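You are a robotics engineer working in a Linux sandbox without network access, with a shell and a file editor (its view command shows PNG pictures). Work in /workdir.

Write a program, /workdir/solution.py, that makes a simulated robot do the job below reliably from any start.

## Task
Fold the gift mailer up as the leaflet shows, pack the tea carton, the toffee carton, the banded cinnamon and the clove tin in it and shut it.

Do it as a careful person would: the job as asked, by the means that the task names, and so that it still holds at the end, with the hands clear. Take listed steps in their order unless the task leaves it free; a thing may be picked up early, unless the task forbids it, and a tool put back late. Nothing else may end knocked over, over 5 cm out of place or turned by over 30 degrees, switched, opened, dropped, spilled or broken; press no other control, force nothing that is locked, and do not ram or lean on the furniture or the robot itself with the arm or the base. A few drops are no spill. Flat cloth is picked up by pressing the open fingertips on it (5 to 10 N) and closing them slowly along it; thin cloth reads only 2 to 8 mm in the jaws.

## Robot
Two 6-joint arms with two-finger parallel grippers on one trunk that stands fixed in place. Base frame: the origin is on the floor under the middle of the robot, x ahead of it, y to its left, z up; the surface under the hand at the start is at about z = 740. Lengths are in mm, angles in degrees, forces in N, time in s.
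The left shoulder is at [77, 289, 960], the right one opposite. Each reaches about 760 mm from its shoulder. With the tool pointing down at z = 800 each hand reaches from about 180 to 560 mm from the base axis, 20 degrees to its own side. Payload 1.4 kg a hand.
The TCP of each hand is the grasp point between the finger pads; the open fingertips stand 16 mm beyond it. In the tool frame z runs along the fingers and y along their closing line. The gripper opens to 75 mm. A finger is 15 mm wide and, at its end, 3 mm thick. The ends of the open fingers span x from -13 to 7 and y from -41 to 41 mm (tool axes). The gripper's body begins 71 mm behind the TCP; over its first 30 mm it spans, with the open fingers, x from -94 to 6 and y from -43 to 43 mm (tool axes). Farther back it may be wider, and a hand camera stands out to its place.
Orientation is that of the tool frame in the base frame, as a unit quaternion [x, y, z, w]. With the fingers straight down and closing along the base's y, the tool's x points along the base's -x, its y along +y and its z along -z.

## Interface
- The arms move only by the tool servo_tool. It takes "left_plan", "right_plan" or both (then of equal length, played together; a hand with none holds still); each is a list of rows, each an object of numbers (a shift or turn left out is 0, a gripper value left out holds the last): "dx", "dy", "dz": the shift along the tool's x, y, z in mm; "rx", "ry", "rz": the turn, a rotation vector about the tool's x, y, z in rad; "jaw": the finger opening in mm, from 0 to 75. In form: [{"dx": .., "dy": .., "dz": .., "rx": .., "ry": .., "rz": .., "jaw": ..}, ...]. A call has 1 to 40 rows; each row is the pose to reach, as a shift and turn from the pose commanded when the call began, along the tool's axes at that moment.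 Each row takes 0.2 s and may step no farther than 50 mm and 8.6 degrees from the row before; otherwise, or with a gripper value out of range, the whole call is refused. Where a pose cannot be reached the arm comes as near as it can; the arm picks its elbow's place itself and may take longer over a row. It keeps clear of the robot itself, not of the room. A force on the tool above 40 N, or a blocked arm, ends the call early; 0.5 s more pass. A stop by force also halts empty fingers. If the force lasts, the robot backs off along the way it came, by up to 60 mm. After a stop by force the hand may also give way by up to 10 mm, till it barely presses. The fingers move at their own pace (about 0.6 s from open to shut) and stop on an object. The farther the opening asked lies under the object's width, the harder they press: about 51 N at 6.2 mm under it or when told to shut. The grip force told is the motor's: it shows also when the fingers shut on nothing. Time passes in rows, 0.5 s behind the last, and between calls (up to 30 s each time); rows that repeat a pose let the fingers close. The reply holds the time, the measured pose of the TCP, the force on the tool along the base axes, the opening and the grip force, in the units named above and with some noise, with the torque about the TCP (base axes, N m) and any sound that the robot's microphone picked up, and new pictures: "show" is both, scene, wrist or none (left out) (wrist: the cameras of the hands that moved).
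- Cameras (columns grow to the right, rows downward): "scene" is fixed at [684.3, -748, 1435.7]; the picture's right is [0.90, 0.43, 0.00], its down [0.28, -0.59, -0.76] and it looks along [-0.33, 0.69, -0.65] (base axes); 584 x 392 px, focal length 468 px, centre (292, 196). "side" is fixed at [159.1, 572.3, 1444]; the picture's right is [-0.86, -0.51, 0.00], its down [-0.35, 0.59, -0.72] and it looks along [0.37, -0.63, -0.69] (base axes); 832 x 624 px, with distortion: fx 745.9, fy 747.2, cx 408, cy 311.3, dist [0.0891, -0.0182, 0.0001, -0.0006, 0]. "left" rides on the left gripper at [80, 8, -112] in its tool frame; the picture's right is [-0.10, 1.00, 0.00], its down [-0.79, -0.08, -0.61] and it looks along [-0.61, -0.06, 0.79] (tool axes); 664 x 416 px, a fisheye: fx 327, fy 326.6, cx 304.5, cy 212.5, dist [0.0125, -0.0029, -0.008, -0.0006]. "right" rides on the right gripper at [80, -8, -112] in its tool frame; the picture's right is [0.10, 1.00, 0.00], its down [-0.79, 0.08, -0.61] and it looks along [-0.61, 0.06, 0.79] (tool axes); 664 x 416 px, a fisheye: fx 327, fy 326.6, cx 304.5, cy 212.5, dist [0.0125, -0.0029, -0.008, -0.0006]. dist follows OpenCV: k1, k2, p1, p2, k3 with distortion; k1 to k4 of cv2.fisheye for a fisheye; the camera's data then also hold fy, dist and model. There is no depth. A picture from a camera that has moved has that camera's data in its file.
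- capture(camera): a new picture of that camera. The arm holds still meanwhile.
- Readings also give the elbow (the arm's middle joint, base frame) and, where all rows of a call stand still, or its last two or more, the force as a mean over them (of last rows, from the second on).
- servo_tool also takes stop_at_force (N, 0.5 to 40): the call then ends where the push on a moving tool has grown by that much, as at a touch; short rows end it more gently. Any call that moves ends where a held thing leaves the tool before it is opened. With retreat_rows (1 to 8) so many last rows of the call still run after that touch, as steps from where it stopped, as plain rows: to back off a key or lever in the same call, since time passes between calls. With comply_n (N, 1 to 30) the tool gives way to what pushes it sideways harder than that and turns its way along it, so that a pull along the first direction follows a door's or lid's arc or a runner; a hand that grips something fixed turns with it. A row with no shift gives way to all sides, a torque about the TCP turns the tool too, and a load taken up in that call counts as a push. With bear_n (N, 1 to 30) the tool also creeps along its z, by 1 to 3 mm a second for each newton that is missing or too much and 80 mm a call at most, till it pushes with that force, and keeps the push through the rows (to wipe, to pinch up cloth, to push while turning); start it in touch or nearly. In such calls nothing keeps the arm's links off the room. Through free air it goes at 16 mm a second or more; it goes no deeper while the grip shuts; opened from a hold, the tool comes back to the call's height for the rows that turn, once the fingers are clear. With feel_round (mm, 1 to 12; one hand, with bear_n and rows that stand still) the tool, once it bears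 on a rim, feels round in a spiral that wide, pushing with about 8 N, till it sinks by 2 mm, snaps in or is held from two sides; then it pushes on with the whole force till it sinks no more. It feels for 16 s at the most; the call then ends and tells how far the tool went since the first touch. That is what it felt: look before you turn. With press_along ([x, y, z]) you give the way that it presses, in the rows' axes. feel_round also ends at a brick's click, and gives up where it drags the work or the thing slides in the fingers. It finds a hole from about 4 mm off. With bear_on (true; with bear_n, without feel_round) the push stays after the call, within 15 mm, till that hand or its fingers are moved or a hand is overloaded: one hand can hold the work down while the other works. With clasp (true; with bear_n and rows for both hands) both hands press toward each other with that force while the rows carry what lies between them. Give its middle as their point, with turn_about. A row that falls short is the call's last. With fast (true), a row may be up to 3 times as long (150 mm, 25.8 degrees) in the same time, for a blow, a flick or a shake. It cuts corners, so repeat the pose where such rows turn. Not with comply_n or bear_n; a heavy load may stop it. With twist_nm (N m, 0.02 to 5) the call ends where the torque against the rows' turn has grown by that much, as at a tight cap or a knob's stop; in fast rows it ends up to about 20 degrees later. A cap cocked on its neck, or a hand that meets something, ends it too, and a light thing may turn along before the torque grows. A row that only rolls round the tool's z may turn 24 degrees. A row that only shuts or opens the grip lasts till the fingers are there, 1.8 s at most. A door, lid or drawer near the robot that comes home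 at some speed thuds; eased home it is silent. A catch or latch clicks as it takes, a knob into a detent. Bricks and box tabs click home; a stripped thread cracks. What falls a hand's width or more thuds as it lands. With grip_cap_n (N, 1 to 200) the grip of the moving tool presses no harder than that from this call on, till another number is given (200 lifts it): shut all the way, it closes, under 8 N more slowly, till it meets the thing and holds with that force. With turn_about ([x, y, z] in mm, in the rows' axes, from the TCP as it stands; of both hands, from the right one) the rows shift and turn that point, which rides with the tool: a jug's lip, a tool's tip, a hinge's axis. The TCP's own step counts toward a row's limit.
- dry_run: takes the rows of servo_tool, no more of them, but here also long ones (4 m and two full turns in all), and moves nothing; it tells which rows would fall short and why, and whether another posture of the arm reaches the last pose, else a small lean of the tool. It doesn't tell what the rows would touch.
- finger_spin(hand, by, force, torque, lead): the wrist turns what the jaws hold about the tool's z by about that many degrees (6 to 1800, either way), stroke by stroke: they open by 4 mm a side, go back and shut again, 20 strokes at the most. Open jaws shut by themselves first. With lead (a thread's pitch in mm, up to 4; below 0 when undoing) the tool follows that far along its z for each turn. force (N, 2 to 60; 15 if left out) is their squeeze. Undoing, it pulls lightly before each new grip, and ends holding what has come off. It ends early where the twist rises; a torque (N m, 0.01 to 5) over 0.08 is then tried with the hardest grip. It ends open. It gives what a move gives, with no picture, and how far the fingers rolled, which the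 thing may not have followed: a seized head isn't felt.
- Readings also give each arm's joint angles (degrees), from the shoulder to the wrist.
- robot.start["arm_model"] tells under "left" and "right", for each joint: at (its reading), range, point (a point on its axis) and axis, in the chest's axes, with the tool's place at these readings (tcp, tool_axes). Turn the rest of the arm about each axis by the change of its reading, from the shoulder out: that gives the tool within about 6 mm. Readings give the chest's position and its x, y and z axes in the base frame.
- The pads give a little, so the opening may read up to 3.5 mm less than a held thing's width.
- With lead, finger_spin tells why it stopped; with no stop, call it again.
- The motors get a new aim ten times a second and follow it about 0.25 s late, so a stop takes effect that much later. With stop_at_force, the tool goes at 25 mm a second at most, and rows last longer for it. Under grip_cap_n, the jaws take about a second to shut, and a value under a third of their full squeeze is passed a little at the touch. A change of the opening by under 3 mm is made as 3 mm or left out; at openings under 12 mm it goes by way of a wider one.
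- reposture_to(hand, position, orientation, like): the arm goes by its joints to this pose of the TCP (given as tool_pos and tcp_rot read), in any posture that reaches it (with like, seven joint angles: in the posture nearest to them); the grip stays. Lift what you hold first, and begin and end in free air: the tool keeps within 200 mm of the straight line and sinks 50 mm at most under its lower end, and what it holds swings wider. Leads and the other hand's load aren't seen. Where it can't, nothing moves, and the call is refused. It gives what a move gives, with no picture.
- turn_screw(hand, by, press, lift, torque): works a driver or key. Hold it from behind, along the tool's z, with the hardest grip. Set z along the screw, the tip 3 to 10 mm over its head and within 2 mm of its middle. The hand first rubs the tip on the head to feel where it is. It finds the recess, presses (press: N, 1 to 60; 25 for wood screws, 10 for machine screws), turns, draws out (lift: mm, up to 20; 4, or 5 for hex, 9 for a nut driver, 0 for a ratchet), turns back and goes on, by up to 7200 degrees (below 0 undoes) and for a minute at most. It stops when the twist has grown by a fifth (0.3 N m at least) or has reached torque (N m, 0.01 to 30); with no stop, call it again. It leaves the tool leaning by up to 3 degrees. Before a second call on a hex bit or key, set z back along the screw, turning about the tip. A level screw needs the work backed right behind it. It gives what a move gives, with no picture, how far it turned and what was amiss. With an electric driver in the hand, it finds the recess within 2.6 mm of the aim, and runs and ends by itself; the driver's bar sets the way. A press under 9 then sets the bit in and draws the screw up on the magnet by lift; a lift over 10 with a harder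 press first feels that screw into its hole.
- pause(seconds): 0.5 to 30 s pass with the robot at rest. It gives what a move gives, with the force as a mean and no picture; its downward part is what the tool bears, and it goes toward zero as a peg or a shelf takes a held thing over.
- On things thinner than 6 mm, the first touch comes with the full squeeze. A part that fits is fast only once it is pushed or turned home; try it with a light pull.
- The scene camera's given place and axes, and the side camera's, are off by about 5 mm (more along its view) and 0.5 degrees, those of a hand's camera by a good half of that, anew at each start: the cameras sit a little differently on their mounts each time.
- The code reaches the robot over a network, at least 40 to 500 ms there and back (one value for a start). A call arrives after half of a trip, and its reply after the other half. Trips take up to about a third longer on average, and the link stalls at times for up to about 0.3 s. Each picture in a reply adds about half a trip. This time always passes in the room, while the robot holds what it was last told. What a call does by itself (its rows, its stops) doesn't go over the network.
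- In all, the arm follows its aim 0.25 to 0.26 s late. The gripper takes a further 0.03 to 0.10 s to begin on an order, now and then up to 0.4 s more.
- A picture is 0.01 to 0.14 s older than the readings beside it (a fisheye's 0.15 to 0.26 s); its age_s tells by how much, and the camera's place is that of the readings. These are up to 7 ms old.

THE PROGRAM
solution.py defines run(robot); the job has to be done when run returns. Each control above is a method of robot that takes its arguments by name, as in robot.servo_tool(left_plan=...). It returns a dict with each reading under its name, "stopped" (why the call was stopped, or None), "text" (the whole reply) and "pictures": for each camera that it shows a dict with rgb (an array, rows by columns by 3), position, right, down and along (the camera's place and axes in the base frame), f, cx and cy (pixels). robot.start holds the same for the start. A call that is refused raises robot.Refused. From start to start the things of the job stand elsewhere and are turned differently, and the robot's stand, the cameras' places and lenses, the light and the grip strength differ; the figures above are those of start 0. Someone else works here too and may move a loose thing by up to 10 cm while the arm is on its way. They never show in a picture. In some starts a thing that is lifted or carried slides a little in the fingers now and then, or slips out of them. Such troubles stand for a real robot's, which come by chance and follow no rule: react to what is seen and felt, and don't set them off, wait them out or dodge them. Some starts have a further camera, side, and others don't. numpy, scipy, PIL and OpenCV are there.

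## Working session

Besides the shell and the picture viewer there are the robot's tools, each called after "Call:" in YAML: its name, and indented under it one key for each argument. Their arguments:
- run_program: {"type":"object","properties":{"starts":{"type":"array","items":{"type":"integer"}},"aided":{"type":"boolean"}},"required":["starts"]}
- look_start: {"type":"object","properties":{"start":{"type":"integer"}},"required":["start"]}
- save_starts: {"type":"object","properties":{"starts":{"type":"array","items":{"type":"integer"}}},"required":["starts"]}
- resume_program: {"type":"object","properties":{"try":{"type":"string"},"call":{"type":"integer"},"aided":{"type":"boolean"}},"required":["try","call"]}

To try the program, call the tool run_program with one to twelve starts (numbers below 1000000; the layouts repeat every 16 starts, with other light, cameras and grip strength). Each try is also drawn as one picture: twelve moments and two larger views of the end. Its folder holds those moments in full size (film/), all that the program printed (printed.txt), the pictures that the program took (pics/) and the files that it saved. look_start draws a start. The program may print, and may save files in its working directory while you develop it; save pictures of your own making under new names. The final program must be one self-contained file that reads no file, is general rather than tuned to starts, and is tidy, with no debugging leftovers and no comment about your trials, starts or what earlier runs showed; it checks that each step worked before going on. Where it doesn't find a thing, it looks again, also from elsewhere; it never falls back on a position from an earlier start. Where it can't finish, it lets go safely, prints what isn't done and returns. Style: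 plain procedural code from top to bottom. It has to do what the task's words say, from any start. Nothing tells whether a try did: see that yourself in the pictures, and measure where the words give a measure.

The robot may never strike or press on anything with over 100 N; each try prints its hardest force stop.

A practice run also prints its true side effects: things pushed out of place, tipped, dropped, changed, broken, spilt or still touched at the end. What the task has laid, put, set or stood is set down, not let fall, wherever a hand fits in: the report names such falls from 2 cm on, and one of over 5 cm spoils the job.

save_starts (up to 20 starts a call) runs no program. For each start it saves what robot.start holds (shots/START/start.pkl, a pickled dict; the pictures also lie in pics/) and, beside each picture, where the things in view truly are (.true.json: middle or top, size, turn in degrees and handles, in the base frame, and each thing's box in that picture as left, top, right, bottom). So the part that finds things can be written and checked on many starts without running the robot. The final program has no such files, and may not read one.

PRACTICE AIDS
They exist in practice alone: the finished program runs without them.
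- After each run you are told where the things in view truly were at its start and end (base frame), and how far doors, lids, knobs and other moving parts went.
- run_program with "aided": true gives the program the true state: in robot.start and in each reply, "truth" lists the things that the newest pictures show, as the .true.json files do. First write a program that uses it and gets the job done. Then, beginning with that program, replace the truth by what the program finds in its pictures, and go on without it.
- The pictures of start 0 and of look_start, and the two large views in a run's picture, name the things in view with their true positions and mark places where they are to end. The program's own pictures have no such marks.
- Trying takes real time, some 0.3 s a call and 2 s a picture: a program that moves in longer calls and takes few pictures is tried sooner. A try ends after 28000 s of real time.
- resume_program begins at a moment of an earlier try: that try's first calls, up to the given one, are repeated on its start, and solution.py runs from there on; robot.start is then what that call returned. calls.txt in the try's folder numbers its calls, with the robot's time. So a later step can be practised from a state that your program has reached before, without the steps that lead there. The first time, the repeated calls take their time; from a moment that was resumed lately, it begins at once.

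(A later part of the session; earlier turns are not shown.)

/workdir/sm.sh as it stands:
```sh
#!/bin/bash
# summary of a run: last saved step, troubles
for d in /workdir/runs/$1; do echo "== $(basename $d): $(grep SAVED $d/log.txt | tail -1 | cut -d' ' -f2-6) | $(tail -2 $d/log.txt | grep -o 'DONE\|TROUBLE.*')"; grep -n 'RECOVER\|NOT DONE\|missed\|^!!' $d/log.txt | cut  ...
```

Call:
run_program:
  starts: [84,95,91,75,89,94,68]
  aided: true

```text
start 84: the program ran to its end; ended at 1892 s after 733 calls; force stops 6, the hardest at 54 N; side effects: none; picture: runs/094_start84/film.png
truly, at the start (base frame, mm): gift mailer middle [456.0, -7.0, 741.0], turned -88.0 degrees; tea carton middle [565.0, 373.0, 750.0], turned 68.0 degrees; gift mailer inside top [460.0, -7.0, 743.0], turned -88.0 degrees; toffee carton middle [311.0, 275.0, 749.0], turned 109.0 degrees; banded cinnamon middle [339.0, -291.0, 749.0], turned 128.0 degrees; clove tin middle [448.0, -308.0, 749.0], turned 89.0 degrees; gift mailer left front ear middle [364.0, 114.0, 741.0], turned to -0.0 degrees (shut 90.0, open 0.0); gift mailer left wall top middle [449.0, 163.0, 741.0], turned to 0.0 degrees (shut 90.0, open 0.0); gift mailer left inner wall middle [447.0, 197.0, 741.0], turned to 0.0 degrees (shut 90.0, open 0.0); gift mailer left outer wall middle [450.0, 128.0, 741.0], turned to -0.0 degrees (shut 90.0, open 0.0); gift mailer front wall middle [368.0, -11.0, 741.0], turned to 0.0 degrees (shut 90.0, open 0.0); gift mailer left back ear middle [537.0, 122.0, 741.0], turned to 0.0 degrees (shut 90.0, open 0.0); gift mailer right front ear middle [375.0, -135.0, 741.0], turned to -0.0 degrees (shut 90.0, open 0.0); gift mailer back wall middle [544.0, -3.0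, 741.0], turned to -0.0 degrees (shut 90.0, open 0.0); gift mailer right outer wall middle [462.0, -142.0, 741.0], turned to -0.0 degrees (shut 90.0, open 0.0); gift mailer right wall top middle [463.0, -176.0, 741.0], turned to 0.0 degrees (shut 90.0, open 0.0)
truly, at the end (base frame, mm): gift mailer middle [389.0, 1.0, 741.0], turned -91.0 degrees; tea carton middle [397.0, -7.0, 753.0], turned -1.0 degrees; toffee carton middle [398.0, 56.0, 752.0], turned 178.0 degrees; gift mailer right wall top middle [387.0, -99.0, 805.0], turned to 82.5 degrees (shut 90.0, open 0.0); gift mailer left wall top middle [390.0, 101.0, 805.0], turned to 90.0 degrees (shut 90.0, open 0.0); gift mailer right outer wall middle [387.0, -103.0, 773.0], turned to 89.6 degrees (shut 90.0, open 0.0); gift mailer right front ear middle [355.0, -99.0, 772.0], turned to 89.5 degrees (shut 90.0, open 0.0); gift mailer right lid wing middle [388.0, -89.0, 780.0], turned to 94.9 degrees (shut 90.0, open 0.0); gift mailer right inner wall middle [387.0, -96.0, 774.0], turned to 96.8 degrees (shut 90.0, open 0.0); gift mailer left outer wall middle [390.0, 104.0, 773.0], turned to 89.6 degrees (shut 90.0, open 0.0); gift mailer left front ear middle [358.0, 101.0, 772.0], turned to 89.5 degrees (shut 90.0, open 0.0); gift mailer left lid wing middle [391.0, 93.0, 780.0], turned to 89.0 degrees (shut 90.0, open 0.0); gift mailer left inner wall middle [390.0, 97.0, 774.0], turned to 89.4 degrees (shut 90.0, open 0.0); gift mailer left back ear middle [421.0, 100.0, 771.0], turned to 89.5 degrees (shut 90.0, open 0.0); gift mailer lid middle [389.0, 1.0, 803.0], turned to 90.9 degrees (shut 90.0, open 0.0); gift mailer tuck flap middle [335.0, 2.0, 773.0], turned to 88.7 degrees (shut 90.0, open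 0.0)
truly, parts that move: gift mailer left front ear turns from 90 (shut) to 0 (open) degrees: -0 at the start, -10.6 to 155.4 on the way, 89.5 at the end; gift mailer left wall top turns from 90 (shut) to 0 (open) degrees: 0 at the start, -5.5 to 98.9 on the way, 90 at the end; gift mailer left inner wall turns from 90 (shut) to 0 (open) degrees: 0 at the start, 0 to 107.3 on the way, 89.4 at the end; gift mailer left outer wall turns from 90 (shut) to 0 (open) degrees: -0 at the start, -1.2 to 90.4 on the way, 89.6 at the end; gift mailer front wall turns from 90 (shut) to 0 (open) degrees: 0 at the start, 0 to 140 on the way, 89.4 at the end; gift mailer left back ear turns from 90 (shut) to 0 (open) degrees: 0 at the start, -17.7 to 144.8 on the way, 89.5 at the end; gift mailer right front ear turns from 90 (shut) to 0 (open) degrees: -0 at the start, -10.6 to 155.5 on the way, 89.5 at the end; gift mailer back wall turns from 90 (shut) to 0 (open) degrees: -0 at the start, -0.1 to 150.2 on the way, 90.9 at the end
trouble: the fingers slipped off the right inner wall
trouble: a move ended early (stopped in row 4 (right hand): the force on the tool passed its limit at 47 N (the readings are from after the stop); the commanded pose is now the measured one)
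trouble: a move ended early (stopped in row 5 (right hand): the force on the tool passed its limit at 46 N (the readings are from after the stop); the commanded pose is now the measured one)

start 95: the program ran to its end; ended at 1430 s after 541 calls; force stops 0; side effects: none; picture: runs/094_start95/film.png
truly, at the start (base frame, mm): gift mailer middle [475.0, -156.0, 741.0], turned -21.0 degrees; tea carton middle [421.0, 172.0, 750.0], turned 80.0 degrees; gift mailer inside top [477.0, -152.0, 743.0], turned -21.0 degrees; toffee carton middle [297.0, 303.0, 749.0], turned 57.0 degrees; banded cinnamon middle [384.0, -386.0, 749.0], turned -40.0 degrees; clove tin middle [611.0, -399.0, 749.0], turned 102.0 degrees; gift mailer left inner wall middle [285.0, -82.0, 741.0], turned to 0.0 degrees (shut 90.0, open 0.0); gift mailer left back ear middle [390.0, -30.0, 741.0], turned to 0.0 degrees (shut 90.0, open 0.0); gift mailer left wall top middle [317.0, -95.0, 741.0], turned to 0.0 degrees (shut 90.0, open 0.0); gift mailer left outer wall middle [349.0, -107.0, 741.0], turned to -0.0 degrees (shut 90.0, open 0.0); gift mailer left lid wing middle [431.0, 49.0, 741.0], turned to 0.0 degrees (shut 90.0, open 0.0); gift mailer left front ear middle [327.0, -192.0, 741.0], turned to -0.0 degrees (shut 90.0, open 0.0); gift mailer front wall middle [444.0, -238.0, 741.0], turned to 0.0 degrees (shut 90.0, open 0.0); gift mailer back wall middle [507.0, -74.0, 741.0], turned to -0.0 degrees (shut 90.0, open 0.0); gift mailer lid middle [538.0, 7.0, 741.0], turned to -0.0 degrees (shut 90.0, open 0.0); gift mailer tuck flap middle [568.0, 84.0, 741.0], turned to -0.0 degrees (shut 90.0, open 0.0)
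truly, at the end (base frame, mm): gift mailer middle [392.0, -6.0, 741.0], turned -91.0 degrees; tea carton middle [402.0, -15.0, 753.0], turned 178.0 degrees; gift mailer inside top [396.0, -6.0, 743.0], turned -91.0 degrees; toffee carton middle [404.0, 44.0, 752.0], turned -2.0 degrees; banded cinnamon middle [396.0, -70.0, 752.0], turned 0.0 degrees; clove tin middle [408.0, -15.0, 772.0], turned 111.0 degrees; gift mailer right wall top middle [390.0, -107.0, 805.0], turned to 85.5 degrees (shut 90.0, open 0.0); gift mailer left wall top middle [394.0, 94.0, 805.0], turned to 86.1 degrees (shut 90.0, open 0.0); gift mailer right outer wall middle [390.0, -110.0, 773.0], turned to 89.6 degrees (shut 90.0, open 0.0); gift mailer right front ear middle [358.0, -106.0, 772.0], turned to 89.5 degrees (shut 90.0, open 0.0); gift mailer right lid wing middle [391.0, -97.0, 779.0], turned to 92.8 degrees (shut 90.0, open 0.0); gift mailer right inner wall middle [390.0, -103.0, 774.0], turned to 93.8 degrees (shut 90.0, open 0.0); gift mailer left outer wall middle [394.0, 97.0, 773.0], turned to 89.6 degrees (shut 90.0, open 0.0); gift mailer left front ear middle [362.0, 94.0, 772.0], turned to 89.5 degrees (shut 90.0, open 0.0); gift mailer right back ear middle [421.0, -107.0, 771.0], turned to 89.5 degrees (shut 90.0, open 0.0); gift mailer left lid wing middle [394.0, 84.0, 779.0], turned to 93.2 degrees (shut 90.0, open 0.0)
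truly, parts that move: gift mailer left inner wall turns from 90 (shut) to 0 (open) degrees: 0 at the start, 0 to 109.6 on the way, 93.2 at the end; gift mailer left back ear turns from 90 (shut) to 0 (open) degrees: 0 at the start, -20.5 to 144.1 on the way, 89.5 at the end; gift mailer left wall top turns from 90 (shut) to 0 (open) degrees: 0 at the start, -5.4 to 98.6 on the way, 86.1 at the end; gift mailer left outer wall turns from 90 (shut) to 0 (open) degrees: -0 at the start, -0.6 to 90.4 on the way, 89.6 at the end; gift mailer left lid wing turns from 90 (shut) to 0 (open) degrees: 0 at the start, 0 to 156.4 on the way, 93.2 at the end; gift mailer left front ear turns from 90 (shut) to 0 (open) degrees: -0 at the start, -8.9 to 155.8 on the way, 89.5 at the end; gift mailer front wall turns from 90 (shut) to 0 (open) degrees: 0 at the start, 0 to 139.3 on the way, 89.2 at the end; gift mailer back wall turns from 90 (shut) to 0 (open) degrees: -0 at the start, -0 to 151.6 on the way, 91.2 at the end

start 91: the program ran to its end; ended at 1373 s after 549 calls; force stops 0; side effects: none; picture: runs/094_start91/film.png
truly, at the start (base frame, mm): gift mailer middle [406.0, 49.0, 741.0], turned -133.0 degrees; tea carton middle [333.0, 302.0, 750.0], turned -142.0 degrees; gift mailer inside top [408.0, 46.0, 743.0], turned -133.0 degrees; toffee carton middle [528.0, 308.0, 749.0], turned -179.0 degrees; banded cinnamon middle [315.0, -328.0, 749.0], turned 1.0 degrees; clove tin middle [451.0, -244.0, 749.0], turned 107.0 degrees; gift mailer front wall middle [341.0, 108.0, 741.0], turned to 0.0 degrees (shut 90.0, open 0.0); gift mailer left front ear middle [427.0, 199.0, 741.0], turned to -0.0 degrees (shut 90.0, open 0.0);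 gift mailer right inner wall middle [266.0, -101.0, 741.0], turned to 0.0 degrees (shut 90.0, open 0.0); gift mailer right wall top middle [290.0, -76.0, 741.0], turned to 0.0 degrees (shut 90.0, open 0.0); gift mailer left outer wall middle [498.0, 147.0, 741.0], turned to -0.0 degrees (shut 90.0, open 0.0); gift mailer right back ear middle [384.0, -102.0, 741.0], turned to 0.0 degrees (shut 90.0, open 0.0); gift mailer right outer wall middle [314.0, -50.0, 741.0], turned to -0.0 degrees (shut 90.0, open 0.0); gift mailer left wall top middle [521.0, 173.0, 741.0], turned to 0.0 degrees (shut 90.0, open 0.0); gift mailer right front ear middle [257.0, 16.0, 741.0], turned to -0.0 degrees (shut 90.0, open 0.0); gift mailer left inner wall middle [545.0, 198.0, 741.0], turned to 0.0 degrees (shut 90.0, open 0.0)
truly, at the end (base frame, mm): gift mailer middle [393.0, -2.0, 741.0], turned -89.0 degrees; tea carton middle [403.0, -9.0, 753.0], turned -180.0 degrees; gift mailer inside top [397.0, -2.0, 743.0], turned -89.0 degrees; toffee carton middle [395.0, 53.0, 752.0], turned -180.0 degrees; banded cinnamon middle [396.0, -64.0, 752.0], turned 1.0 degrees; clove tin middle [403.0, -9.0, 772.0], turned 125.0 degrees; gift mailer right wall top middle [394.0, -102.0, 805.0], turned to 85.1 degrees (shut 90.0, open 0.0); gift mailer left wall top middle [393.0, 98.0, 805.0], turned to 89.5 degrees (shut 90.0, open 0.0); gift mailer right outer wall middle [394.0, -105.0, 773.0], turned to 89.6 degrees (shut 90.0, open 0.0); gift mailer right front ear middle [362.0, -102.0, 772.0], turned to 89.5 degrees (shut 90.0, open 0.0); gift mailer right lid wing middle [395.0, -92.0, 779.0], turned to 94.3 degrees (shut 90.0, open 0.0); gift mailer right inner wall middle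 [394.0, -98.0, 774.0], turned to 94.2 degrees (shut 90.0, open 0.0); gift mailer left outer wall middle [392.0, 102.0, 773.0], turned to 89.6 degrees (shut 90.0, open 0.0); gift mailer left front ear middle [361.0, 98.0, 772.0], turned to 89.5 degrees (shut 90.0, open 0.0); gift mailer left lid wing middle [393.0, 88.0, 779.0], turned to 94.2 degrees (shut 90.0, open 0.0); gift mailer left inner wall middle [393.0, 95.0, 774.0], turned to 89.8 degrees (shut 90.0, open 0.0)
truly, parts that move: gift mailer front wall turns from 90 (shut) to 0 (open) degrees: 0 at the start, 0 to 139.1 on the way, 89.3 at the end; gift mailer left front ear turns from 90 (shut) to 0 (open) degrees: -0 at the start, -8.7 to 155.9 on the way, 89.5 at the end; gift mailer right inner wall turns from 90 (shut) to 0 (open) degrees: 0 at the start, -0.1 to 103.5 on the way, 94.2 at the end; gift mailer right wall top turns from 90 (shut) to 0 (open) degrees: 0 at the start, 0 to 98.4 on the way, 85.1 at the end; gift mailer left outer wall turns from 90 (shut) to 0 (open) degrees: -0 at the start, -0.6 to 90.5 on the way, 89.6 at the end; gift mailer right back ear turns from 90 (shut) to 0 (open) degrees: 0 at the start, -37.8 to 148 on the way, 89.5 at the end; gift mailer right outer wall turns from 90 (shut) to 0 (open) degrees: -0 at the start, -0.1 to 90.5 on the way, 89.6 at the end; gift mailer left wall top turns from 90 (shut) to 0 (open) degrees: 0 at the start, -5.3 to 98.2 on the way, 89.5 at the end
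trouble: the fingers slipped off the front wall

start 75: the program ran to its end; ended at 1191 s after 534 calls; force stops 0; side effects: none; picture: runs/094_start75/film.png
truly, at the start (base frame, mm): gift mailer middle [406.0, 49.0, 741.0], turned -133.0 degrees; tea carton middle [333.0, 302.0, 750.0], turned -142.0 degrees; gift mailer inside top [408.0, 46.0, 743.0], turned -133.0 degrees; toffee carton middle [528.0, 308.0, 749.0], turned -179.0 degrees; banded cinnamon middle [315.0, -328.0, 749.0], turned 1.0 degrees; clove tin middle [451.0, -244.0, 749.0], turned 107.0 degrees; gift mailer right wall top middle [290.0, -76.0, 741.0], turned to 0.0 degrees (shut 90.0, open 0.0); gift mailer right inner wall middle [266.0, -101.0, 741.0], turned to 0.0 degrees (shut 90.0, open 0.0); gift mailer right outer wall middle [314.0, -50.0, 741.0], turned to -0.0 degrees (shut 90.0, open 0.0); gift mailer right back ear middle [384.0, -102.0, 741.0], turned to 0.0 degrees (shut 90.0, open 0.0); gift mailer right front ear middle [257.0, 16.0, 741.0], turned to -0.0 degrees (shut 90.0, open 0.0); gift mailer right lid wing middle [455.0, -155.0, 741.0], turned to 0.0 degrees (shut 90.0, open 0.0); gift mailer back wall middle [470.0, -12.0, 741.0], turned to -0.0 degrees (shut 90.0, open 0.0); gift mailer front wall middle [341.0, 108.0, 741.0], turned to 0.0 degrees (shut 90.0, open 0.0); gift mailer lid middle [533.0, -70.0, 741.0], turned to -0.0 degrees (shut 90.0, open 0.0); gift mailer tuck flap middle [594.0, -127.0, 741.0], turned to -0.0 degrees (shut 90.0, open 0.0)
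truly, at the end (base frame, mm): tea carton middle [392.0, -12.0, 753.0], turned 176.0 degrees; toffee carton middle [391.0, 51.0, 752.0], turned 175.0 degrees; banded cinnamon middle [378.0, -63.0, 752.0], turned -4.0 degrees; clove tin middle [392.0, -12.0, 772.0], turned 117.0 degrees; gift mailer right wall top middle [376.0, -103.0, 805.0], turned to 83.8 degrees (shut 90.0, open 0.0); gift mailer left wall top middle [392.0, 97.0, 805.0], turned to 90.0 degrees (shut 90.0, open 0.0); gift mailer right outer wall middle [376.0, -106.0, 773.0], turned to 89.6 degrees (shut 90.0, open 0.0); gift mailer right lid wing middle [378.0, -93.0, 780.0], turned to 94.0 degrees (shut 90.0, open 0.0); gift mailer right inner wall middle [377.0, -99.0, 774.0], turned to 95.5 degrees (shut 90.0, open 0.0); gift mailer right front ear middle [345.0, -100.0, 772.0], turned to 89.5 degrees (shut 90.0, open 0.0); gift mailer right back ear middle [407.0, -105.0, 771.0], turned to 89.5 degrees (shut 90.0, open 0.0); gift mailer left outer wall middle [392.0, 100.0, 773.0], turned to 89.6 degrees (shut 90.0, open 0.0); gift mailer left lid wing middle [392.0, 87.0, 780.0], turned to 94.2 degrees (shut 90.0, open 0.0); gift mailer left inner wall middle [392.0, 93.0, 774.0], turned to 89.3 degrees (shut 90.0, open 0.0); gift mailer lid middle [385.0, -3.0, 803.0], turned to 90.7 degrees (shut 90.0, open 0.0); gift mailer tuck flap middle [330.0, 1.0, 773.0], turned to 88.9 degrees (shut 90.0, open 0.0)
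truly, parts that move: gift mailer right wall top turns from 90 (shut) to 0 (open) degrees: 0 at the start, -1 to 98.2 on the way, 83.8 at the end; gift mailer right inner wall turns from 90 (shut) to 0 (open) degrees: 0 at the start, 0 to 107.6 on the way, 95.5 at the end; gift mailer right outer wall turns from 90 (shut) to 0 (open) degrees: -0 at the start, -0.1 to 90.4 on the way, 89.6 at the end; gift mailer right back ear turns from 90 (shut) to 0 (open) degrees: 0 at the start, -42.6 to 147.5 on the way, 89.5 at the end; gift mailer right front ear turns from 90 (shut) to 0 (open) degrees: -0 at the start, -10 to 155.1 on the way, 89.5 at the end; gift mailer right lid wing turns from 90 (shut) to 0 (open) degrees: 0 at the start, 0 to 157.8 on the way, 94 at the end; gift mailer back wall turns from 90 (shut) to 0 (open) degrees: -0 at the start, -0.1 to 152 on the way, 91 at the end; gift mailer front wall turns from 90 (shut) to 0 (open) degrees: 0 at the start, 0 to 139.8 on the way, 89.3 at the end
trouble: the fingers slipped off the front wall

start 89: the program ran to its end; ended at 1252 s after 547 calls; force stops 0; side effects: none; picture: runs/094_start89/film.png
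truly, at the start (base frame, mm): gift mailer middle [247.0, -82.0, 741.0], turned -94.0 degrees; tea carton middle [313.0, 345.0, 750.0], turned 81.0 degrees; gift mailer inside top [251.0, -82.0, 743.0], turned -94.0 degrees; toffee carton middle [308.0, 219.0, 749.0], turned 25.0 degrees; banded cinnamon middle [482.0, -303.0, 749.0], turned -121.0 degrees; clove tin middle [382.0, -392.0, 749.0], turned -144.0 degrees; gift mailer left outer wall middle [257.0, 53.0, 741.0], turned to -0.0 degrees (shut 90.0, open 0.0); gift mailer left wall top middle [259.0, 88.0, 741.0], turned to 0.0 degrees (shut 90.0, open 0.0); gift mailer left back ear middle [342.0, 36.0, 741.0], turned to 0.0 degrees (shut 90.0, open 0.0); gift mailer left inner wall middle [262.0, 122.0, 741.0], turned to 0.0 degrees (shut 90.0, open 0.0); gift mailer left front ear middle [170.0, 49.0, 741.0], turned to -0.0 degrees (shut 90.0, open 0.0); gift mailer back wall middle [335.0, -88.0, 741.0], turned to -0.0 degrees (shut 90.0, open 0.0); gift mailer left lid wing middle [430.0, 20.0, 741.0], turned to 0.0 degrees (shut 90.0, open 0.0); gift mailer front wall middle [159.0, -75.0, 741.0], turned to 0.0 degrees (shut 90.0, open 0.0); gift mailer lid middle [421.0, -95.0, 741.0], turned to -0.0 degrees (shut 90.0, open 0.0); gift mailer right back ear middle [324.0, -213.0, 741.0], turned to 0.0 degrees (shut 90.0, open 0.0)
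truly, at the end (base frame, mm): gift mailer middle [388.0, -4.0, 741.0], turned -92.0 degrees; tea carton middle [388.0, -13.0, 753.0], turned -2.0 degrees; gift mailer inside top [392.0, -4.0, 743.0], turned -92.0 degrees; toffee carton middle [394.0, 50.0, 752.0], turned -3.0 degrees; clove tin middle [404.0, -11.0, 772.0], turned -64.0 degrees; gift mailer right wall top middle [383.0, -104.0, 805.0], turned to 88.0 degrees (shut 90.0, open 0.0); gift mailer left wall top middle [392.0, 96.0, 804.0], turned to 92.6 degrees (shut 90.0, open 0.0); gift mailer right outer wall middle [383.0, -107.0, 773.0], turned to 89.6 degrees (shut 90.0, open 0.0); gift mailer right lid wing middle [385.0, -94.0, 780.0], turned to 94.2 degrees (shut 90.0, open 0.0); gift mailer right inner wall middle [384.0, -100.0, 774.0], turned to 91.3 degrees (shut 90.0, open 0.0); gift mailer left front ear middle [360.0, 97.0, 772.0], turned to 89.5 degrees (shut 90.0, open 0.0); gift mailer left outer wall middle [392.0, 100.0, 773.0], turned to 89.6 degrees (shut 90.0, open 0.0); gift mailer left lid wing middle [392.0, 87.0, 780.0], turned to 93.4 degrees (shut 90.0, open 0.0); gift mailer left inner wall middle [391.0, 92.0, 773.0], turned to 86.8 degrees (shut 90.0, open 0.0); gift mailer left back ear middle [423.0, 95.0, 771.0], turned to 89.5 degrees (shut 90.0, open 0.0); gift mailer lid middle [388.0, -4.0, 803.0], turned to 90.6 degrees (shut 90.0, open 0.0)
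truly, parts that move: gift mailer left outer wall turns from 90 (shut) to 0 (open) degrees: -0 at the start, -0.5 to 90.5 on the way, 89.6 at the end; gift mailer left wall top turns from 90 (shut) to 0 (open) degrees: 0 at the start, -5.4 to 98.5 on the way, 92.6 at the end; gift mailer left back ear turns from 90 (shut) to 0 (open) degrees: 0 at the start, -17.3 to 152.3 on the way, 89.5 at the end; gift mailer left inner wall turns from 90 (shut) to 0 (open) degrees: 0 at the start, -0.1 to 109.5 on the way, 86.8 at the end; gift mailer left front ear turns from 90 (shut) to 0 (open) degrees: -0 at the start, -11.8 to 155.9 on the way, 89.5 at the end; gift mailer back wall turns from 90 (shut) to 0 (open) degrees: -0 at the start, -0.1 to 150.2 on the way, 91.1 at the end; gift mailer left lid wing turns from 90 (shut) to 0 (open) degrees: 0 at the start, 0 to 156.7 on the way, 93.4 at the end; gift mailer front wall turns from 90 (shut) to 0 (open) degrees: 0 at the start, 0 to 140.6 on the way, 89.3 at the end
trouble: the fingers slipped off the front wall

start 94: the program ran to its end; ended at 1362 s after 576 calls; force stops 1, the hardest at 40 N; side effects: none; picture: runs/094_start94/film.png
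truly, at the start (base frame, mm): gift mailer middle [425.0, -103.0, 741.0], turned -110.0 degrees; tea carton middle [629.0, 51.0, 750.0], turned -93.0 degrees; gift mailer inside top [429.0, -105.0, 743.0], turned -110.0 degrees; toffee carton middle [483.0, 215.0, 749.0], turned 141.0 degrees; banded cinnamon middle [445.0, -424.0, 749.0], turned -157.0 degrees; clove tin middle [619.0, -329.0, 749.0], turned 170.0 degrees; gift mailer right front ear middle [301.0, -191.0, 741.0], turned to -0.0 degrees (shut 90.0, open 0.0); gift mailer right wall top middle [366.0, -263.0, 741.0], turned to 0.0 degrees (shut 90.0, open 0.0); gift mailer right inner wall middle [355.0, -295.0, 741.0], turned to 0.0 degrees (shut 90.0, open 0.0); gift mailer right outer wall middle [378.0, -230.0, 741.0], turned to -0.0 degrees (shut 90.0, open 0.0); gift mailer right back ear middle [463.0, -250.0, 741.0], turned to 0.0 degrees (shut 90.0, open 0.0); gift mailer front wall middle [342.0, -73.0, 741.0], turned to 0.0 degrees (shut 90.0, open 0.0); gift mailer back wall middle [508.0, -133.0, 741.0], turned to -0.0 degrees (shut 90.0, open 0.0); gift mailer right lid wing middle [549.0, -271.0, 741.0], turned to 0.0 degrees (shut 90.0, open 0.0); gift mailer lid middle [589.0, -163.0, 741.0], turned to -0.0 degrees (shut 90.0, open 0.0); gift mailer left front ear middle [386.0, 44.0, 741.0], turned to -0.0 degrees (shut 90.0, open 0.0)
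truly, at the end (base frame, mm): gift mailer middle [392.0, 8.0, 741.0], turned -90.0 degrees; tea carton middle [395.0, 0.0, 753.0], turned -1.0 degrees; gift mailer inside top [396.0, 8.0, 743.0], turned -90.0 degrees; toffee carton middle [393.0, 63.0, 752.0], turned 180.0 degrees; banded cinnamon middle [393.0, -54.0, 752.0], turned 180.0 degrees; clove tin middle [405.0, 0.0, 772.0], turned -179.0 degrees; gift mailer right wall top middle [391.0, -92.0, 805.0], turned to 88.0 degrees (shut 90.0, open 0.0); gift mailer left wall top middle [392.0, 108.0, 805.0], turned to 89.5 degrees (shut 90.0, open 0.0); gift mailer right outer wall middle [391.0, -96.0, 773.0], turned to 89.6 degrees (shut 90.0, open 0.0); gift mailer right lid wing middle [391.0, -83.0, 781.0], turned to 93.2 degrees (shut 90.0, open 0.0); gift mailer left outer wall middle [392.0, 112.0, 773.0], turned to 89.6 degrees (shut 90.0, open 0.0); gift mailer left front ear middle [360.0, 108.0, 772.0], turned to 89.5 degrees (shut 90.0, open 0.0); gift mailer left lid wing middle [392.0, 99.0, 781.0], turned to 93.6 degrees (shut 90.0, open 0.0); gift mailer right inner wall middle [391.0, -88.0, 774.0], turned to 91.3 degrees (shut 90.0, open 0.0); gift mailer left inner wall middle [392.0, 104.0, 774.0], turned to 89.9 degrees (shut 90.0, open 0.0); gift mailer right back ear middle [422.0, -92.0, 771.0], turned to 89.5 degrees (shut 90.0, open 0.0)
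truly, parts that move: gift mailer right front ear turns from 90 (shut) to 0 (open) degrees: -0 at the start, -9.9 to 155.7 on the way, 89.5 at the end; gift mailer right wall top turns from 90 (shut) to 0 (open) degrees: 0 at the start, -0.9 to 92.5 on the way, 88 at the end; gift mailer right inner wall turns from 90 (shut) to 0 (open) degrees: 0 at the start, -0.1 to 110.1 on the way, 91.3 at the end; gift mailer right outer wall turns from 90 (shut) to 0 (open) degrees: -0 at the start, -0.1 to 90.4 on the way, 89.6 at the end; gift mailer right back ear turns from 90 (shut) to 0 (open) degrees: 0 at the start, -34.4 to 146.9 on the way, 89.5 at the end; gift mailer front wall turns from 90 (shut) to 0 (open) degrees: 0 at the start, 0 to 139.7 on the way, 89.3 at the end; gift mailer back wall turns from 90 (shut) to 0 (open) degrees: -0 at the start, -0.1 to 149.8 on the way, 91.1 at the end; gift mailer right lid wing turns from 90 (shut) to 0 (open) degrees: 0 at the start, 0 to 156.4 on the way, 93.2 at the end
trouble: the right fingers missed the card

start 68: the program ran to its end; ended at 1406 s after 563 calls; force stops 0; side effects: none; picture: runs/094_start68/film.png
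truly, at the start (base frame, mm): gift mailer middle [456.0, -7.0, 741.0], turned -88.0 degrees; tea carton middle [565.0, 373.0, 750.0], turned 68.0 degrees; gift mailer inside top [460.0, -7.0, 743.0], turned -88.0 degrees; toffee carton middle [311.0, 275.0, 749.0], turned 109.0 degrees; banded cinnamon middle [339.0, -291.0, 749.0], turned 128.0 degrees; clove tin middle [448.0, -308.0, 749.0], turned 89.0 degrees; gift mailer left front ear middle [364.0, 114.0, 741.0], turned to -0.0 degrees (shut 90.0, open 0.0); gift mailer right front ear middle [375.0, -135.0, 741.0], turned to -0.0 degrees (shut 90.0, open 0.0); gift mailer left outer wall middle [450.0, 128.0, 741.0], turned to -0.0 degrees (shut 90.0, open 0.0); gift mailer left wall top middle [449.0, 163.0, 741.0], turned to 0.0 degrees (shut 90.0, open 0.0); gift mailer front wall middle [368.0, -11.0, 741.0], turned to 0.0 degrees (shut 90.0, open 0.0); gift mailer left inner wall middle [447.0, 197.0, 741.0], turned to 0.0 degrees (shut 90.0, open 0.0); gift mailer right outer wall middle [462.0, -142.0, 741.0], turned to -0.0 degrees (shut 90.0, open 0.0); gift mailer right wall top middle [463.0, -176.0, 741.0], turned to 0.0 degrees (shut 90.0, open 0.0); gift mailer right inner wall middle [465.0, -211.0, 741.0], turned to 0.0 degrees (shut 90.0, open 0.0); gift mailer left back ear middle [537.0, 122.0, 741.0], turned to 0.0 degrees (shut 90.0, open 0.0)
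truly, at the end (base frame, mm): gift mailer middle [392.0, 0.0, 741.0], turned -92.0 degrees; tea carton middle [501.0, 388.0, 750.0], turned 0.0 degrees; gift mailer inside top [396.0, 0.0, 743.0], turned -92.0 degrees; toffee carton middle [361.0, 384.0, 749.0], turned -180.0 degrees; banded cinnamon middle [362.0, -388.0, 749.0], turned 180.0 degrees; clove tin middle [478.0, -388.0, 749.0], turned 145.0 degrees; gift mailer right lid wing middle [453.0, -117.0, 860.0], turned to 0.1 degrees (shut 90.0, open 0.0); gift mailer left lid wing middle [460.0, 113.0, 860.0], turned to 0.2 degrees (shut 90.0, open 0.0); gift mailer right inner wall middle [387.0, -168.0, 781.0], turned to 86.4 degrees (shut 90.0, open 0.0); gift mailer left inner wall middle [399.0, 203.0, 748.0], turned to 13.5 degrees (shut 90.0, open 0.0); gift mailer right front ear middle [353.0, -104.0, 774.0], turned to 78.6 degrees (shut 90.0, open 0.0); gift mailer right wall top middle [387.0, -169.0, 749.0], turned to 4.6 degrees (shut 90.0, open 0.0); gift mailer left front ear middle [360.0, 100.0, 774.0], turned to 92.6 degrees (shut 90.0, open 0.0); gift mailer right back ear middle [423.0, -103.0, 774.0], turned to 84.8 degrees (shut 90.0, open 0.0); gift mailer left wall top middle [397.0, 170.0, 742.0], turned to -0.8 degrees (shut 90.0, open 0.0); gift mailer right outer wall middle [388.0, -135.0, 745.0], turned to 6.6 degrees (shut 90.0, open 0.0)
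truly, parts that move: gift mailer left front ear turns from 90 (shut) to 0 (open) degrees: -0 at the start, -10.3 to 156 on the way, 92.6 at the end; gift mailer right front ear turns from 90 (shut) to 0 (open) degrees: -0 at the start, -10.3 to 155.6 on the way, 78.6 at the end; gift mailer left outer wall turns from 90 (shut) to 0 (open) degrees: -0 at the start, -0.5 to 2.2 on the way, 0.1 at the end; gift mailer left wall top turns from 90 (shut) to 0 (open) degrees: 0 at the start, -5.4 to 0.8 on the way, -0.8 at the end; gift mailer front wall turns from 90 (shut) to 0 (open) degrees: 0 at the start, 0 to 139.9 on the way, 83.5 at the end; gift mailer left inner wall turns from 90 (shut) to 0 (open) degrees: 0 at the start, -0.1 to 51.1 on the way, 13.5 at the end; gift mailer right outer wall turns from 90 (shut) to 0 (open) degrees: -0 at the start, -0.2 to 36.2 on the way, 6.6 at the end; gift mailer right wall top turns from 90 (shut) to 0 (open) degrees: 0 at the start, -0.3 to 16 on the way, 4.6 at the end
trouble: the right fingers missed the card
trouble: the fingers slipped off the right inner wall
```

```bash
cd /workdir; ./sm.sh '094_*' 170; awk '/SAVED turn_ears_in/,0' runs/094_start68/log.txt | sed 's/ lfe=[0-9?/]*//; s/ lbe=[0-9?/]*//; s/ li=[0-9?/]*//' | cut -c1-210 | head -70
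```

```text
== 094_start68: turn_ears_in call 298 t 813.4 | TROUBLE could not fold: right outer, right top, right inner
29:RECOVER the right fingers missed the card
31:NOT DONE {'front': 85}
46:RECOVER the fingers slipped off the right inner wall
48:NOT DONE {'right inner': 21}
81:NOT DONE {'right outer': 90, 'right top': 90, 'right inner': 90}
101:NOT DONE {'right outer': 90, 'right top': 90, 'right inner': 90}
118:NOT DONE {'right outer': 90, 'right top': 90, 'right inner': 90}
133:NOT DONE {'right outer': 90, 'right top': 90, 'right inner': 90}
151:NOT DONE {'right outer': 90, 'right top': 90, 'right inner': 90}
== 094_start75: shut call 534 t 1191.2 | DONE
27:RECOVER the fingers slipped off the front wall
== 094_start84: shut call 733 t 1889.8 | DONE
40:!! servo_tool stopped in row 22 (right hand): the force on the tool passed its limit at 40 N (the readings are from after the stop); the commanded pose is now the meas
45:RECOVER the fingers slipped off the right inner wall
47:NOT DONE {'right inner': 21}
79:!! servo_tool stopped in row 2 (right hand): the force on the tool passed its limit at 45 N (the readings are from after the stop); the commanded pose is now the measu
92:!! servo_tool stopped in row 5 (left hand): the arm was blocked; the commanded pose is now the measured one left joints allow a turn about the tool's z of: [70.0, -170
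102:NOT DONE {'right outer': 90, 'right top': 90, 'right inner': 90}
110:!! servo_tool stopped in row 4 (right hand): the force on the tool passed its limit at 54 N (the readings are from after the stop); the commanded pose is now the meas
114:!! servo_tool stopped in row 4 (right hand): the force on the tool passed its limit at 47 N (the readings are from after the stop); the commanded pose is now the meas
118:RECOVER a move ended early (stopped in row 4 (right hand): the force on the tool passed its limit at 47 N (the readings are from after the stop); the commanded pose i
119:!! servo_tool None right hand out of reach, approached as far as the arm can: row 1 (row 1: the arm can't take that pose from this posture; short by 0.0 mm and 3.0 de
121:NOT DONE {'right outer': 90, 'right top': 90, 'right inner': 90}
126:!! servo_tool stopped in row 4 (right hand): the force on the tool passed its limit at 51 N (the readings are from after the stop); the commanded pose is now the meas
130:!! servo_tool stopped in row 5 (right hand): the force on the tool passed its limit at 46 N (the readings are from after the stop); the commanded pose is now the meas
134:RECOVER a move ended early (stopped in row 5 (right hand): the force on the tool passed its limit at 46 N (the readings are from after the stop); the commanded pose i
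136:NOT DONE {'right outer': 90, 'right top': 90, 'right inner': 90}
151:NOT DONE {'right outer': 90, 'right top': 90, 'right inner': 90}
== 094_start89: shut call 547 t 1251.1 | DONE
25:RECOVER the fingers slipped off the front wall
== 094_start91: shut call 549 t 1371.2 | DONE
30:RECOVER the fingers slipped off the front wall
== 094_start94: shut call 576 t 1361.4 | DONE
8:missed r [ 271.2 -140.4   19.4] F [ 0.2 -0.  -1. ] w 0.0 43.2 [425 -103 -20]
30:!! servo_tool stopped in row 24 (right hand): the force on the tool passed its limit at 40 N (the readings are from after the stop); the commanded pose is now the meas
34:RECOVER the right fingers missed the card
36:NOT DONE {'front': 85}
== 094_start95: shut call 541 t 1428.2 | DONE
SAVED turn_ears_in call 298 t 813.4 [394 -5 5][397.8  -5.8   5.5] front=84?/90 back=76/77 rfe=93/89 rbe=85?/87 ri=33/34
  fit ['64ri'] 332 0.4 mis 0.001 [393 -6 6][397.3  -6.4   5.6] front=90/90 back=76/77 rfe=93/90 rbe=85?/87 ri=33?/34
  fit ['65ri'] 339 0.36 mis 0.001 [393 -6 6][397.7  -6.1   5.5] front=91/90 back=89/91 rfe=93/90 rbe=85?/87 ri=33?/34
touch r [  -1.3 -254.5    1. ] F [ 1.3  1.2 -6.1] w 0.0 43.4 [393 -6 6] front=91 back=89 rfe=93? rbe=85? ri=33
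under r [  -1.2 -213.7    4.5] F [-0.2 -0.6  0.2] w 0.0 44.0 [393 -6 6] front=91 back=89 rfe=93 rbe=85 ri=33
rolled r [  17.6 -106.4   47.7] F [-4.7  8.5 -6.6] w 50.0 3.9 [401 6 11] front=92 back=87 rfe=93 rbe=87 ro=32 rt=12 ri=115
down r [  9.1 -85.8  21.8] F [-0.9  0.2 -1.6] w 38.1 0.2 [401 6 11] front=92 back=89 rfe=140 rbe=85 ro=13 rt=12 ri=155
press r [-27.6 -92.2  76.4] F [  0.9   0.4 -17.4] w 2.4 34.8 [401 3 9] front=91 back=88 rfe=106 rbe=92 ro=12 rt=5 ri=87
eased r [-28.  -94.2  75.4] F [ -1.1  -0.4 -13.7] w 14.0 1.4 [401 3 9] front=92 back=88 rfe=110 rbe=85 ro=12 rt=5 ri=87
press r [-29.5 -94.2  74.9] F [  0.9   0.6 -21.1] w 2.4 34.5 [400 1 8 t1] front=92 back=87 rfe=106 rbe=92 ro=12 rt=5 ri=87
eased r [-30.2 -95.4  72.9] F [ -1.9  -0.4 -16.2] w 14.0 1.0 [400 1 8] front=92 back=86 rfe=113 rbe=85 ro=12 rt=5 ri=87
press r [-32.9 -97.2  72. ] F [  0.8   0.7 -24.6] w 2.1 56.7 [399 0 8 t1] front=92 back=84 rfe=106 rbe=91 ro=12 rt=5 ri=87
eased r [-32.9 -96.4  68.9] F [ -3.2  -1.  -17.8] w 14.3 0.2 [399 -1 8] front=92 back=83 rfe=115 rbe=85 ro=12 rt=5 ri=87
  fit ['66le', '67ri', '68sc'] 823 0.44 mis 0.002 [400 -1 7][403.8  -1.9   7.3] front=84?/90 back=84/86 rfe=93/90 rbe=85?/87 ro=12?/88 rt=5/91 ri=87/91
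   rescan {'right outer': np.float64(2.587768933871928), 'right top': np.float64(-24.105497178442718)}
  fit ['66le', '67ri', '68sc'] 892 0.45 mis 0.007 [400 -1 7][404.1  -1.7   7.4] front=84?/90 back=84/87 lid=0?/-2 rfe=93/90 rbe=85?/87 ro=12?/5 rt=5/-23 ri=87/93
   rescan {'right top': np.float64(12.125512071168117)}
  fit ['66le', '67ri', '68sc'] 930 0.47 mis 0.001 [400 -1 7][403.9  -1.5   7.3] front=84?/90 back=84/86 rfe=93/90 rbe=85?/87 ro=12?/11 rt=5/11 ri=87/83
NOT DONE {'right outer': 90, 'right top': 90, 'right inner': 90}
  fit ['69ri'] 292 0.81 mis 0.002 [401 -1 7][406.5  -2.    7. ] front=90/90 back=83/86 rfe=93/91 rbe=85?/87 ro=12?/11 rt=5?/11 ri=87?/83
  fit ['70le', '71ri', '72sc'] 1013 0.44 mis 0.001 [392 1 0][395.9   0.4   0.5] front=84?/86 back=82/84 rfe=93/90 rbe=85/87 ro=12?/12 rt=5/11 ri=86/83
  fit ['73ri'] 314 0.55 mis 0.002 [392 1 0][397.1  -0.2   0.2] front=90/89 back=82/84 rfe=93/91 rbe=85?/87 ro=12?/12 rt=5?/11 ri=86?/83
  fit ['74ri'] 308 0.48 mis 0.002 [392 1 0][396.5   1.1   0.3] front=91/89 back=89/91 rfe=93/91 rbe=85?/87 ro=12?/12 rt=5?/11 ri=86?/82
touch r [  -0.7 -255.1    0.7] F [ 1.4  1.9 -6.7] w 0.0 40.2 [392 1 0] front=91 back=89 rfe=93? rbe=85? ro=13 rt=5 ri=86
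under r [  -1.  -214.9    4.7] F [ 0.2  0.5 -0.8] w 0.0 40.2 [392 1 0] front=91 back=89 rfe=93 rbe=85 ro=13 rt=5 ri=86
rolled r [  -3.  -114.8   33.8] F [-0.  -2.5 -3.5] w 50.0 0.2 [392 1 0] front=91 back=90 rfe=93 rbe=85 rt=2 ri=116
down r [ -2.1 -91.5  12.7] F [-0.5  0.5  0.3] w 37.8 0.1 [392 1 0] front=91 back=88 rfe=92 rbe=85 ro=7 rt=5 ri=87
press r [-34.2 -99.7  69.7] F [ -0.4   0.6 -13.5] w 2.4 34.5 [392 1 0] front=91 back=87 rfe=91 rbe=90 ro=7 rt=5 ri=86
eased r [ -38.3 -102.3   66. ] F [ -0.5  -0.  -11.5] w 14.0 0.0 [392 1 0] front=91 back=88 rfe=86 rbe=85 ro=7 rt=5 ri=86
press r [ -38.6 -102.4   65.3] F [ -0.5  -0.4 -14.9] w 2.4 34.6 [392 1 0] front=91 back=87 rfe=89 rbe=89 ro=7 rt=5 ri=86
eased r [ -38.5 -101.7   65.4] F [ -1.   -0.8 -13.9] w 14.3 0.2 [392 1 0] front=91 back=88 rfe=82 rbe=85 ro=7 rt=5 ri=86
press r [ -39.9 -102.7   64.2] F [ -0.4  -0.4 -19.1] w 2.1 56.3 [392 1 0] front=91 back=87 rfe=89 rbe=89 ro=7 rt=5 ri=86
eased r [ -39.9 -101.8   64.3] F [ -0.8  -0.9 -18.1] w 14.0 0.1 [392 1 0] front=91 back=88 rfe=82 rbe=85 ro=7 rt=5 ri=86
  fit ['75le', '76ri', '77sc'] 910 0.43 mis 0.001 [392 1 0][395.7   0.2  -0. ] front=84?/86 back=85/87 rfe=79/91 rbe=85/87 ro=6?/92 rt=5/91 ri=86/91
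   rescan {'right outer': np.float64(-12.500835569308435), 'right inner': np.float64(-9.406381894559772)}
  fit ['75le', '76ri', '77sc'] 978 0.46 mis 0.002 [392 1 0][396.4   0.7   0.2] front=84?/85 back=85/88 rfe=79/91 rbe=85/87 ro=6?/-6 rt=5/91 ri=86/-9
   rescan {'right top': np.float64(106.27632227491321)}
  fit ['75le', '76ri', '77sc'] 989 0.48 mis 0.001 [392 1 0][396.3   0.9   0.1] front=84?/85 back=85/88 rfe=79/91 rbe=85/87 ro=6?/-6 rt=5/104 ri=86/-12
NOT DONE {'right outer': 90, 'right top': 90, 'right inner': 90}
  fit ['78ri'] 315 0.97 mis 0.004 [390 1 0][397.5  -0.3  -0. ] front=91/89 back=84/88 rfe=79/91 rbe=85?/87 ro=6?/-5 rt=5?/104 ri=86?/-12
touch r [  -0.7 -255.1    1. ] F [ 1.4  2.  -6.8] w 0.0 43.1 [390 1 0] front=91 back=84 rfe=79? rbe=85? ro=7 rt=5 ri=86
under r [   0.1 -215.7    5.5] F [ 0.4  1.1 -1.3] w 0.0 43.7 [390 1 0] front=91 back=84 rfe=79 rbe=85? ro=7 rt=5 ri=86
rolled r [  -1.  -122.2   30.9] F [-0.8 -1.5 -2.4] w 50.0 0.0 [390 1 0] front=91 back=83 rfe=79 rbe=85 ri=106
down r [ -4.8 -93.3  11. ] F [-0.6  0.5  1.2] w 38.1 0.1 [390 1 0] front=91 back=84 rfe=79 rbe=85 ro=6 rt=5 ri=87
press r [-33.2 -99.7  69.7] F [ -0.8   0.6 -13. ] w 2.4 35.0 [390 1 0] front=91 back=83 rfe=89 rbe=90 ro=6 rt=5 ri=86
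eased r [ -37.4 -101.6   65.2] F [ -1.3  -0.2 -10.6] w 13.6 0.1 [390 1 0] front=92 back=83 rfe=87 rbe=85 ro=6 rt=5 ri=86
press r [ -38.9 -101.7   64.7] F [ -1.   -0.7 -14.5] w 2.4 35.0 [389 0 -1] front=91 back=84 rfe=90 rbe=88 ro=7 rt=5 ri=86
eased r [ -38.7 -101.2   64.8] F [ -1.   -1.2 -13.7] w 14.3 0.0 [389 0 -1] front=92 back=84 rfe=81 rbe=85 ro=6 rt=5 ri=86
press r [ -40.1 -102.1   64.1] F [ -0.5  -0.8 -18.8] w 2.1 56.8 [389 0 -1] front=92 back=84 rfe=89 rbe=88 ro=6 rt=5 ri=86
eased r [ -39.8 -101.    63.8] F [ -1.3  -1.4 -17.2] w 14.0 0.0 [389 0 -1] front=92 back=84 rfe=82 rbe=85 ro=6 rt=5 ri=86
  fit ['79le', '80ri', '81sc'] 898 0.45 mis 0.001 [390 1 -1][394.    0.3  -0.6] front=84?/86 back=84/85 rfe=80/91 rbe=85/87 ro=6?/92 rt=5/91 ri=86/91
   rescan {'right outer': np.float64(-18.40519663297242), 'right inner': np.float64(-4.145811104143618)}
  fit ['79le', '80ri', '81sc'] 958 0.58 mis 0.002 [390 1 -1][394.7   0.9  -0.3] front=84?/86 back=84/86 lid=1?/-2 rfe=80/91 rbe=85/87 ro=6?/-11 rt=5/90 ri=86/-4
   rescan {'right outer': np.float64(3.546303264330538)}
  fit ['79le', '80ri', '81sc'] 1022 0.5 mis 0.001 [390 1 -1][394.2   0.2  -0.5] front=84?/86 back=84/85 rfe=80/91 rbe=85/87 ro=6?/2 rt=5/92 ri=86/-3
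NOT DONE {'right outer': 90, 'right top': 90, 'right inner': 90}
  fit ['82ri'] 359 0.98 mis 0.002 [391 1 -1][396.5  -0.8  -0.9] front=90/90 back=82/85 rfe=80/91 rbe=85?/87 ro=6?/2 rt=5?/92 ri=86?/-3
touch r [  -1.5 -255.     0.3] F [ 1.6  2.3 -7.1] w 0.0 41.2 [391 1 -1] front=90 back=82 rfe=80? rbe=85? ro=6 rt=5 ri=86
under r [  -2.  -214.8    3.9] F [ 0.4  0.6 -0.8] w 0.0 41.6 [391 1 -1] front=90 back=82 rfe=80 rbe=85? ro=6 rt=5 ri=86
rolled r [   1.7 -121.5   31.6] F [-0.7 -1.5 -2.2] w 50.0 0.1 [391 1 -1] front=90 back=82 rfe=80 rbe=85 rt=2 ri=107
down r [ -3.3 -94.   10.8] F [-0.9  0.8  1.1] w 37.8 0.1 [391 1 -1] front=90 back=82 rfe=80 rbe=85 ro=6 rt=5 ri=87
press r [-33.9 -99.9  68.9] F [ -1.1   0.1 -12.6] w 2.4 35.0 [391 1 -1] front=90 back=82 rfe=89 rbe=89 ro=6 rt=5 ri=86
eased r [ -37.7 -103.2   65.3] F [ -1.4  -0.  -10.9] w 14.0 0.1 [391 1 -1] front=90 back=82 rfe=85 rbe=85 ro=6 rt=5 ri=86
press r [ -38.8 -102.1   65.4] F [ -0.4  -0.5 -15.5] w 2.4 35.1 [391 0 -1] front=90 back=83 rfe=89 rbe=88 ro=7 rt=5 ri=86
eased r [ -39.1 -101.5   64.9] F [ -0.8  -0.9 -14.1] w 14.3 0.1 [391 0 -1] front=90 back=83 rfe=81 rbe=85 ro=7 rt=5 ri=86
press r [ -40.  -102.1   64.5] F [ -0.   -0.5 -19.7] w 2.1 57.3 [391 0 -1] front=90 back=83 rfe=89 rbe=88 ro=7 rt=5 ri=86
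eased r [ -39.7 -100.8   64.4] F [ -0.7  -0.7 -18.5] w 14.0 0.1 [391 0 -1] front=91 back=83 rfe=81 rbe=85 ro=7 rt=5 ri=86
  fit ['83le', '84ri', '85sc'] 923 0.42 mis 0.001 [393 0 -1][396.   -0.4  -1.1] front=84?/86 back=82/84 rfe=77/91 rbe=85/87 ro=7?/91 rt=5/90 ri=86/90
   rescan {'right outer': np.float64(-4.213718026157537), 'right top': np.float64(-19.597663884052366)}
  fit ['83le', '84ri', '85sc'] 950 0.43 mis 0.006 [393 0 -1][396.4  -0.   -1. ] front=84?/85 back=82/84 rfe=77/91 rbe=85/87 ro=7?/-0 rt=5/-19 ri=86/92
```

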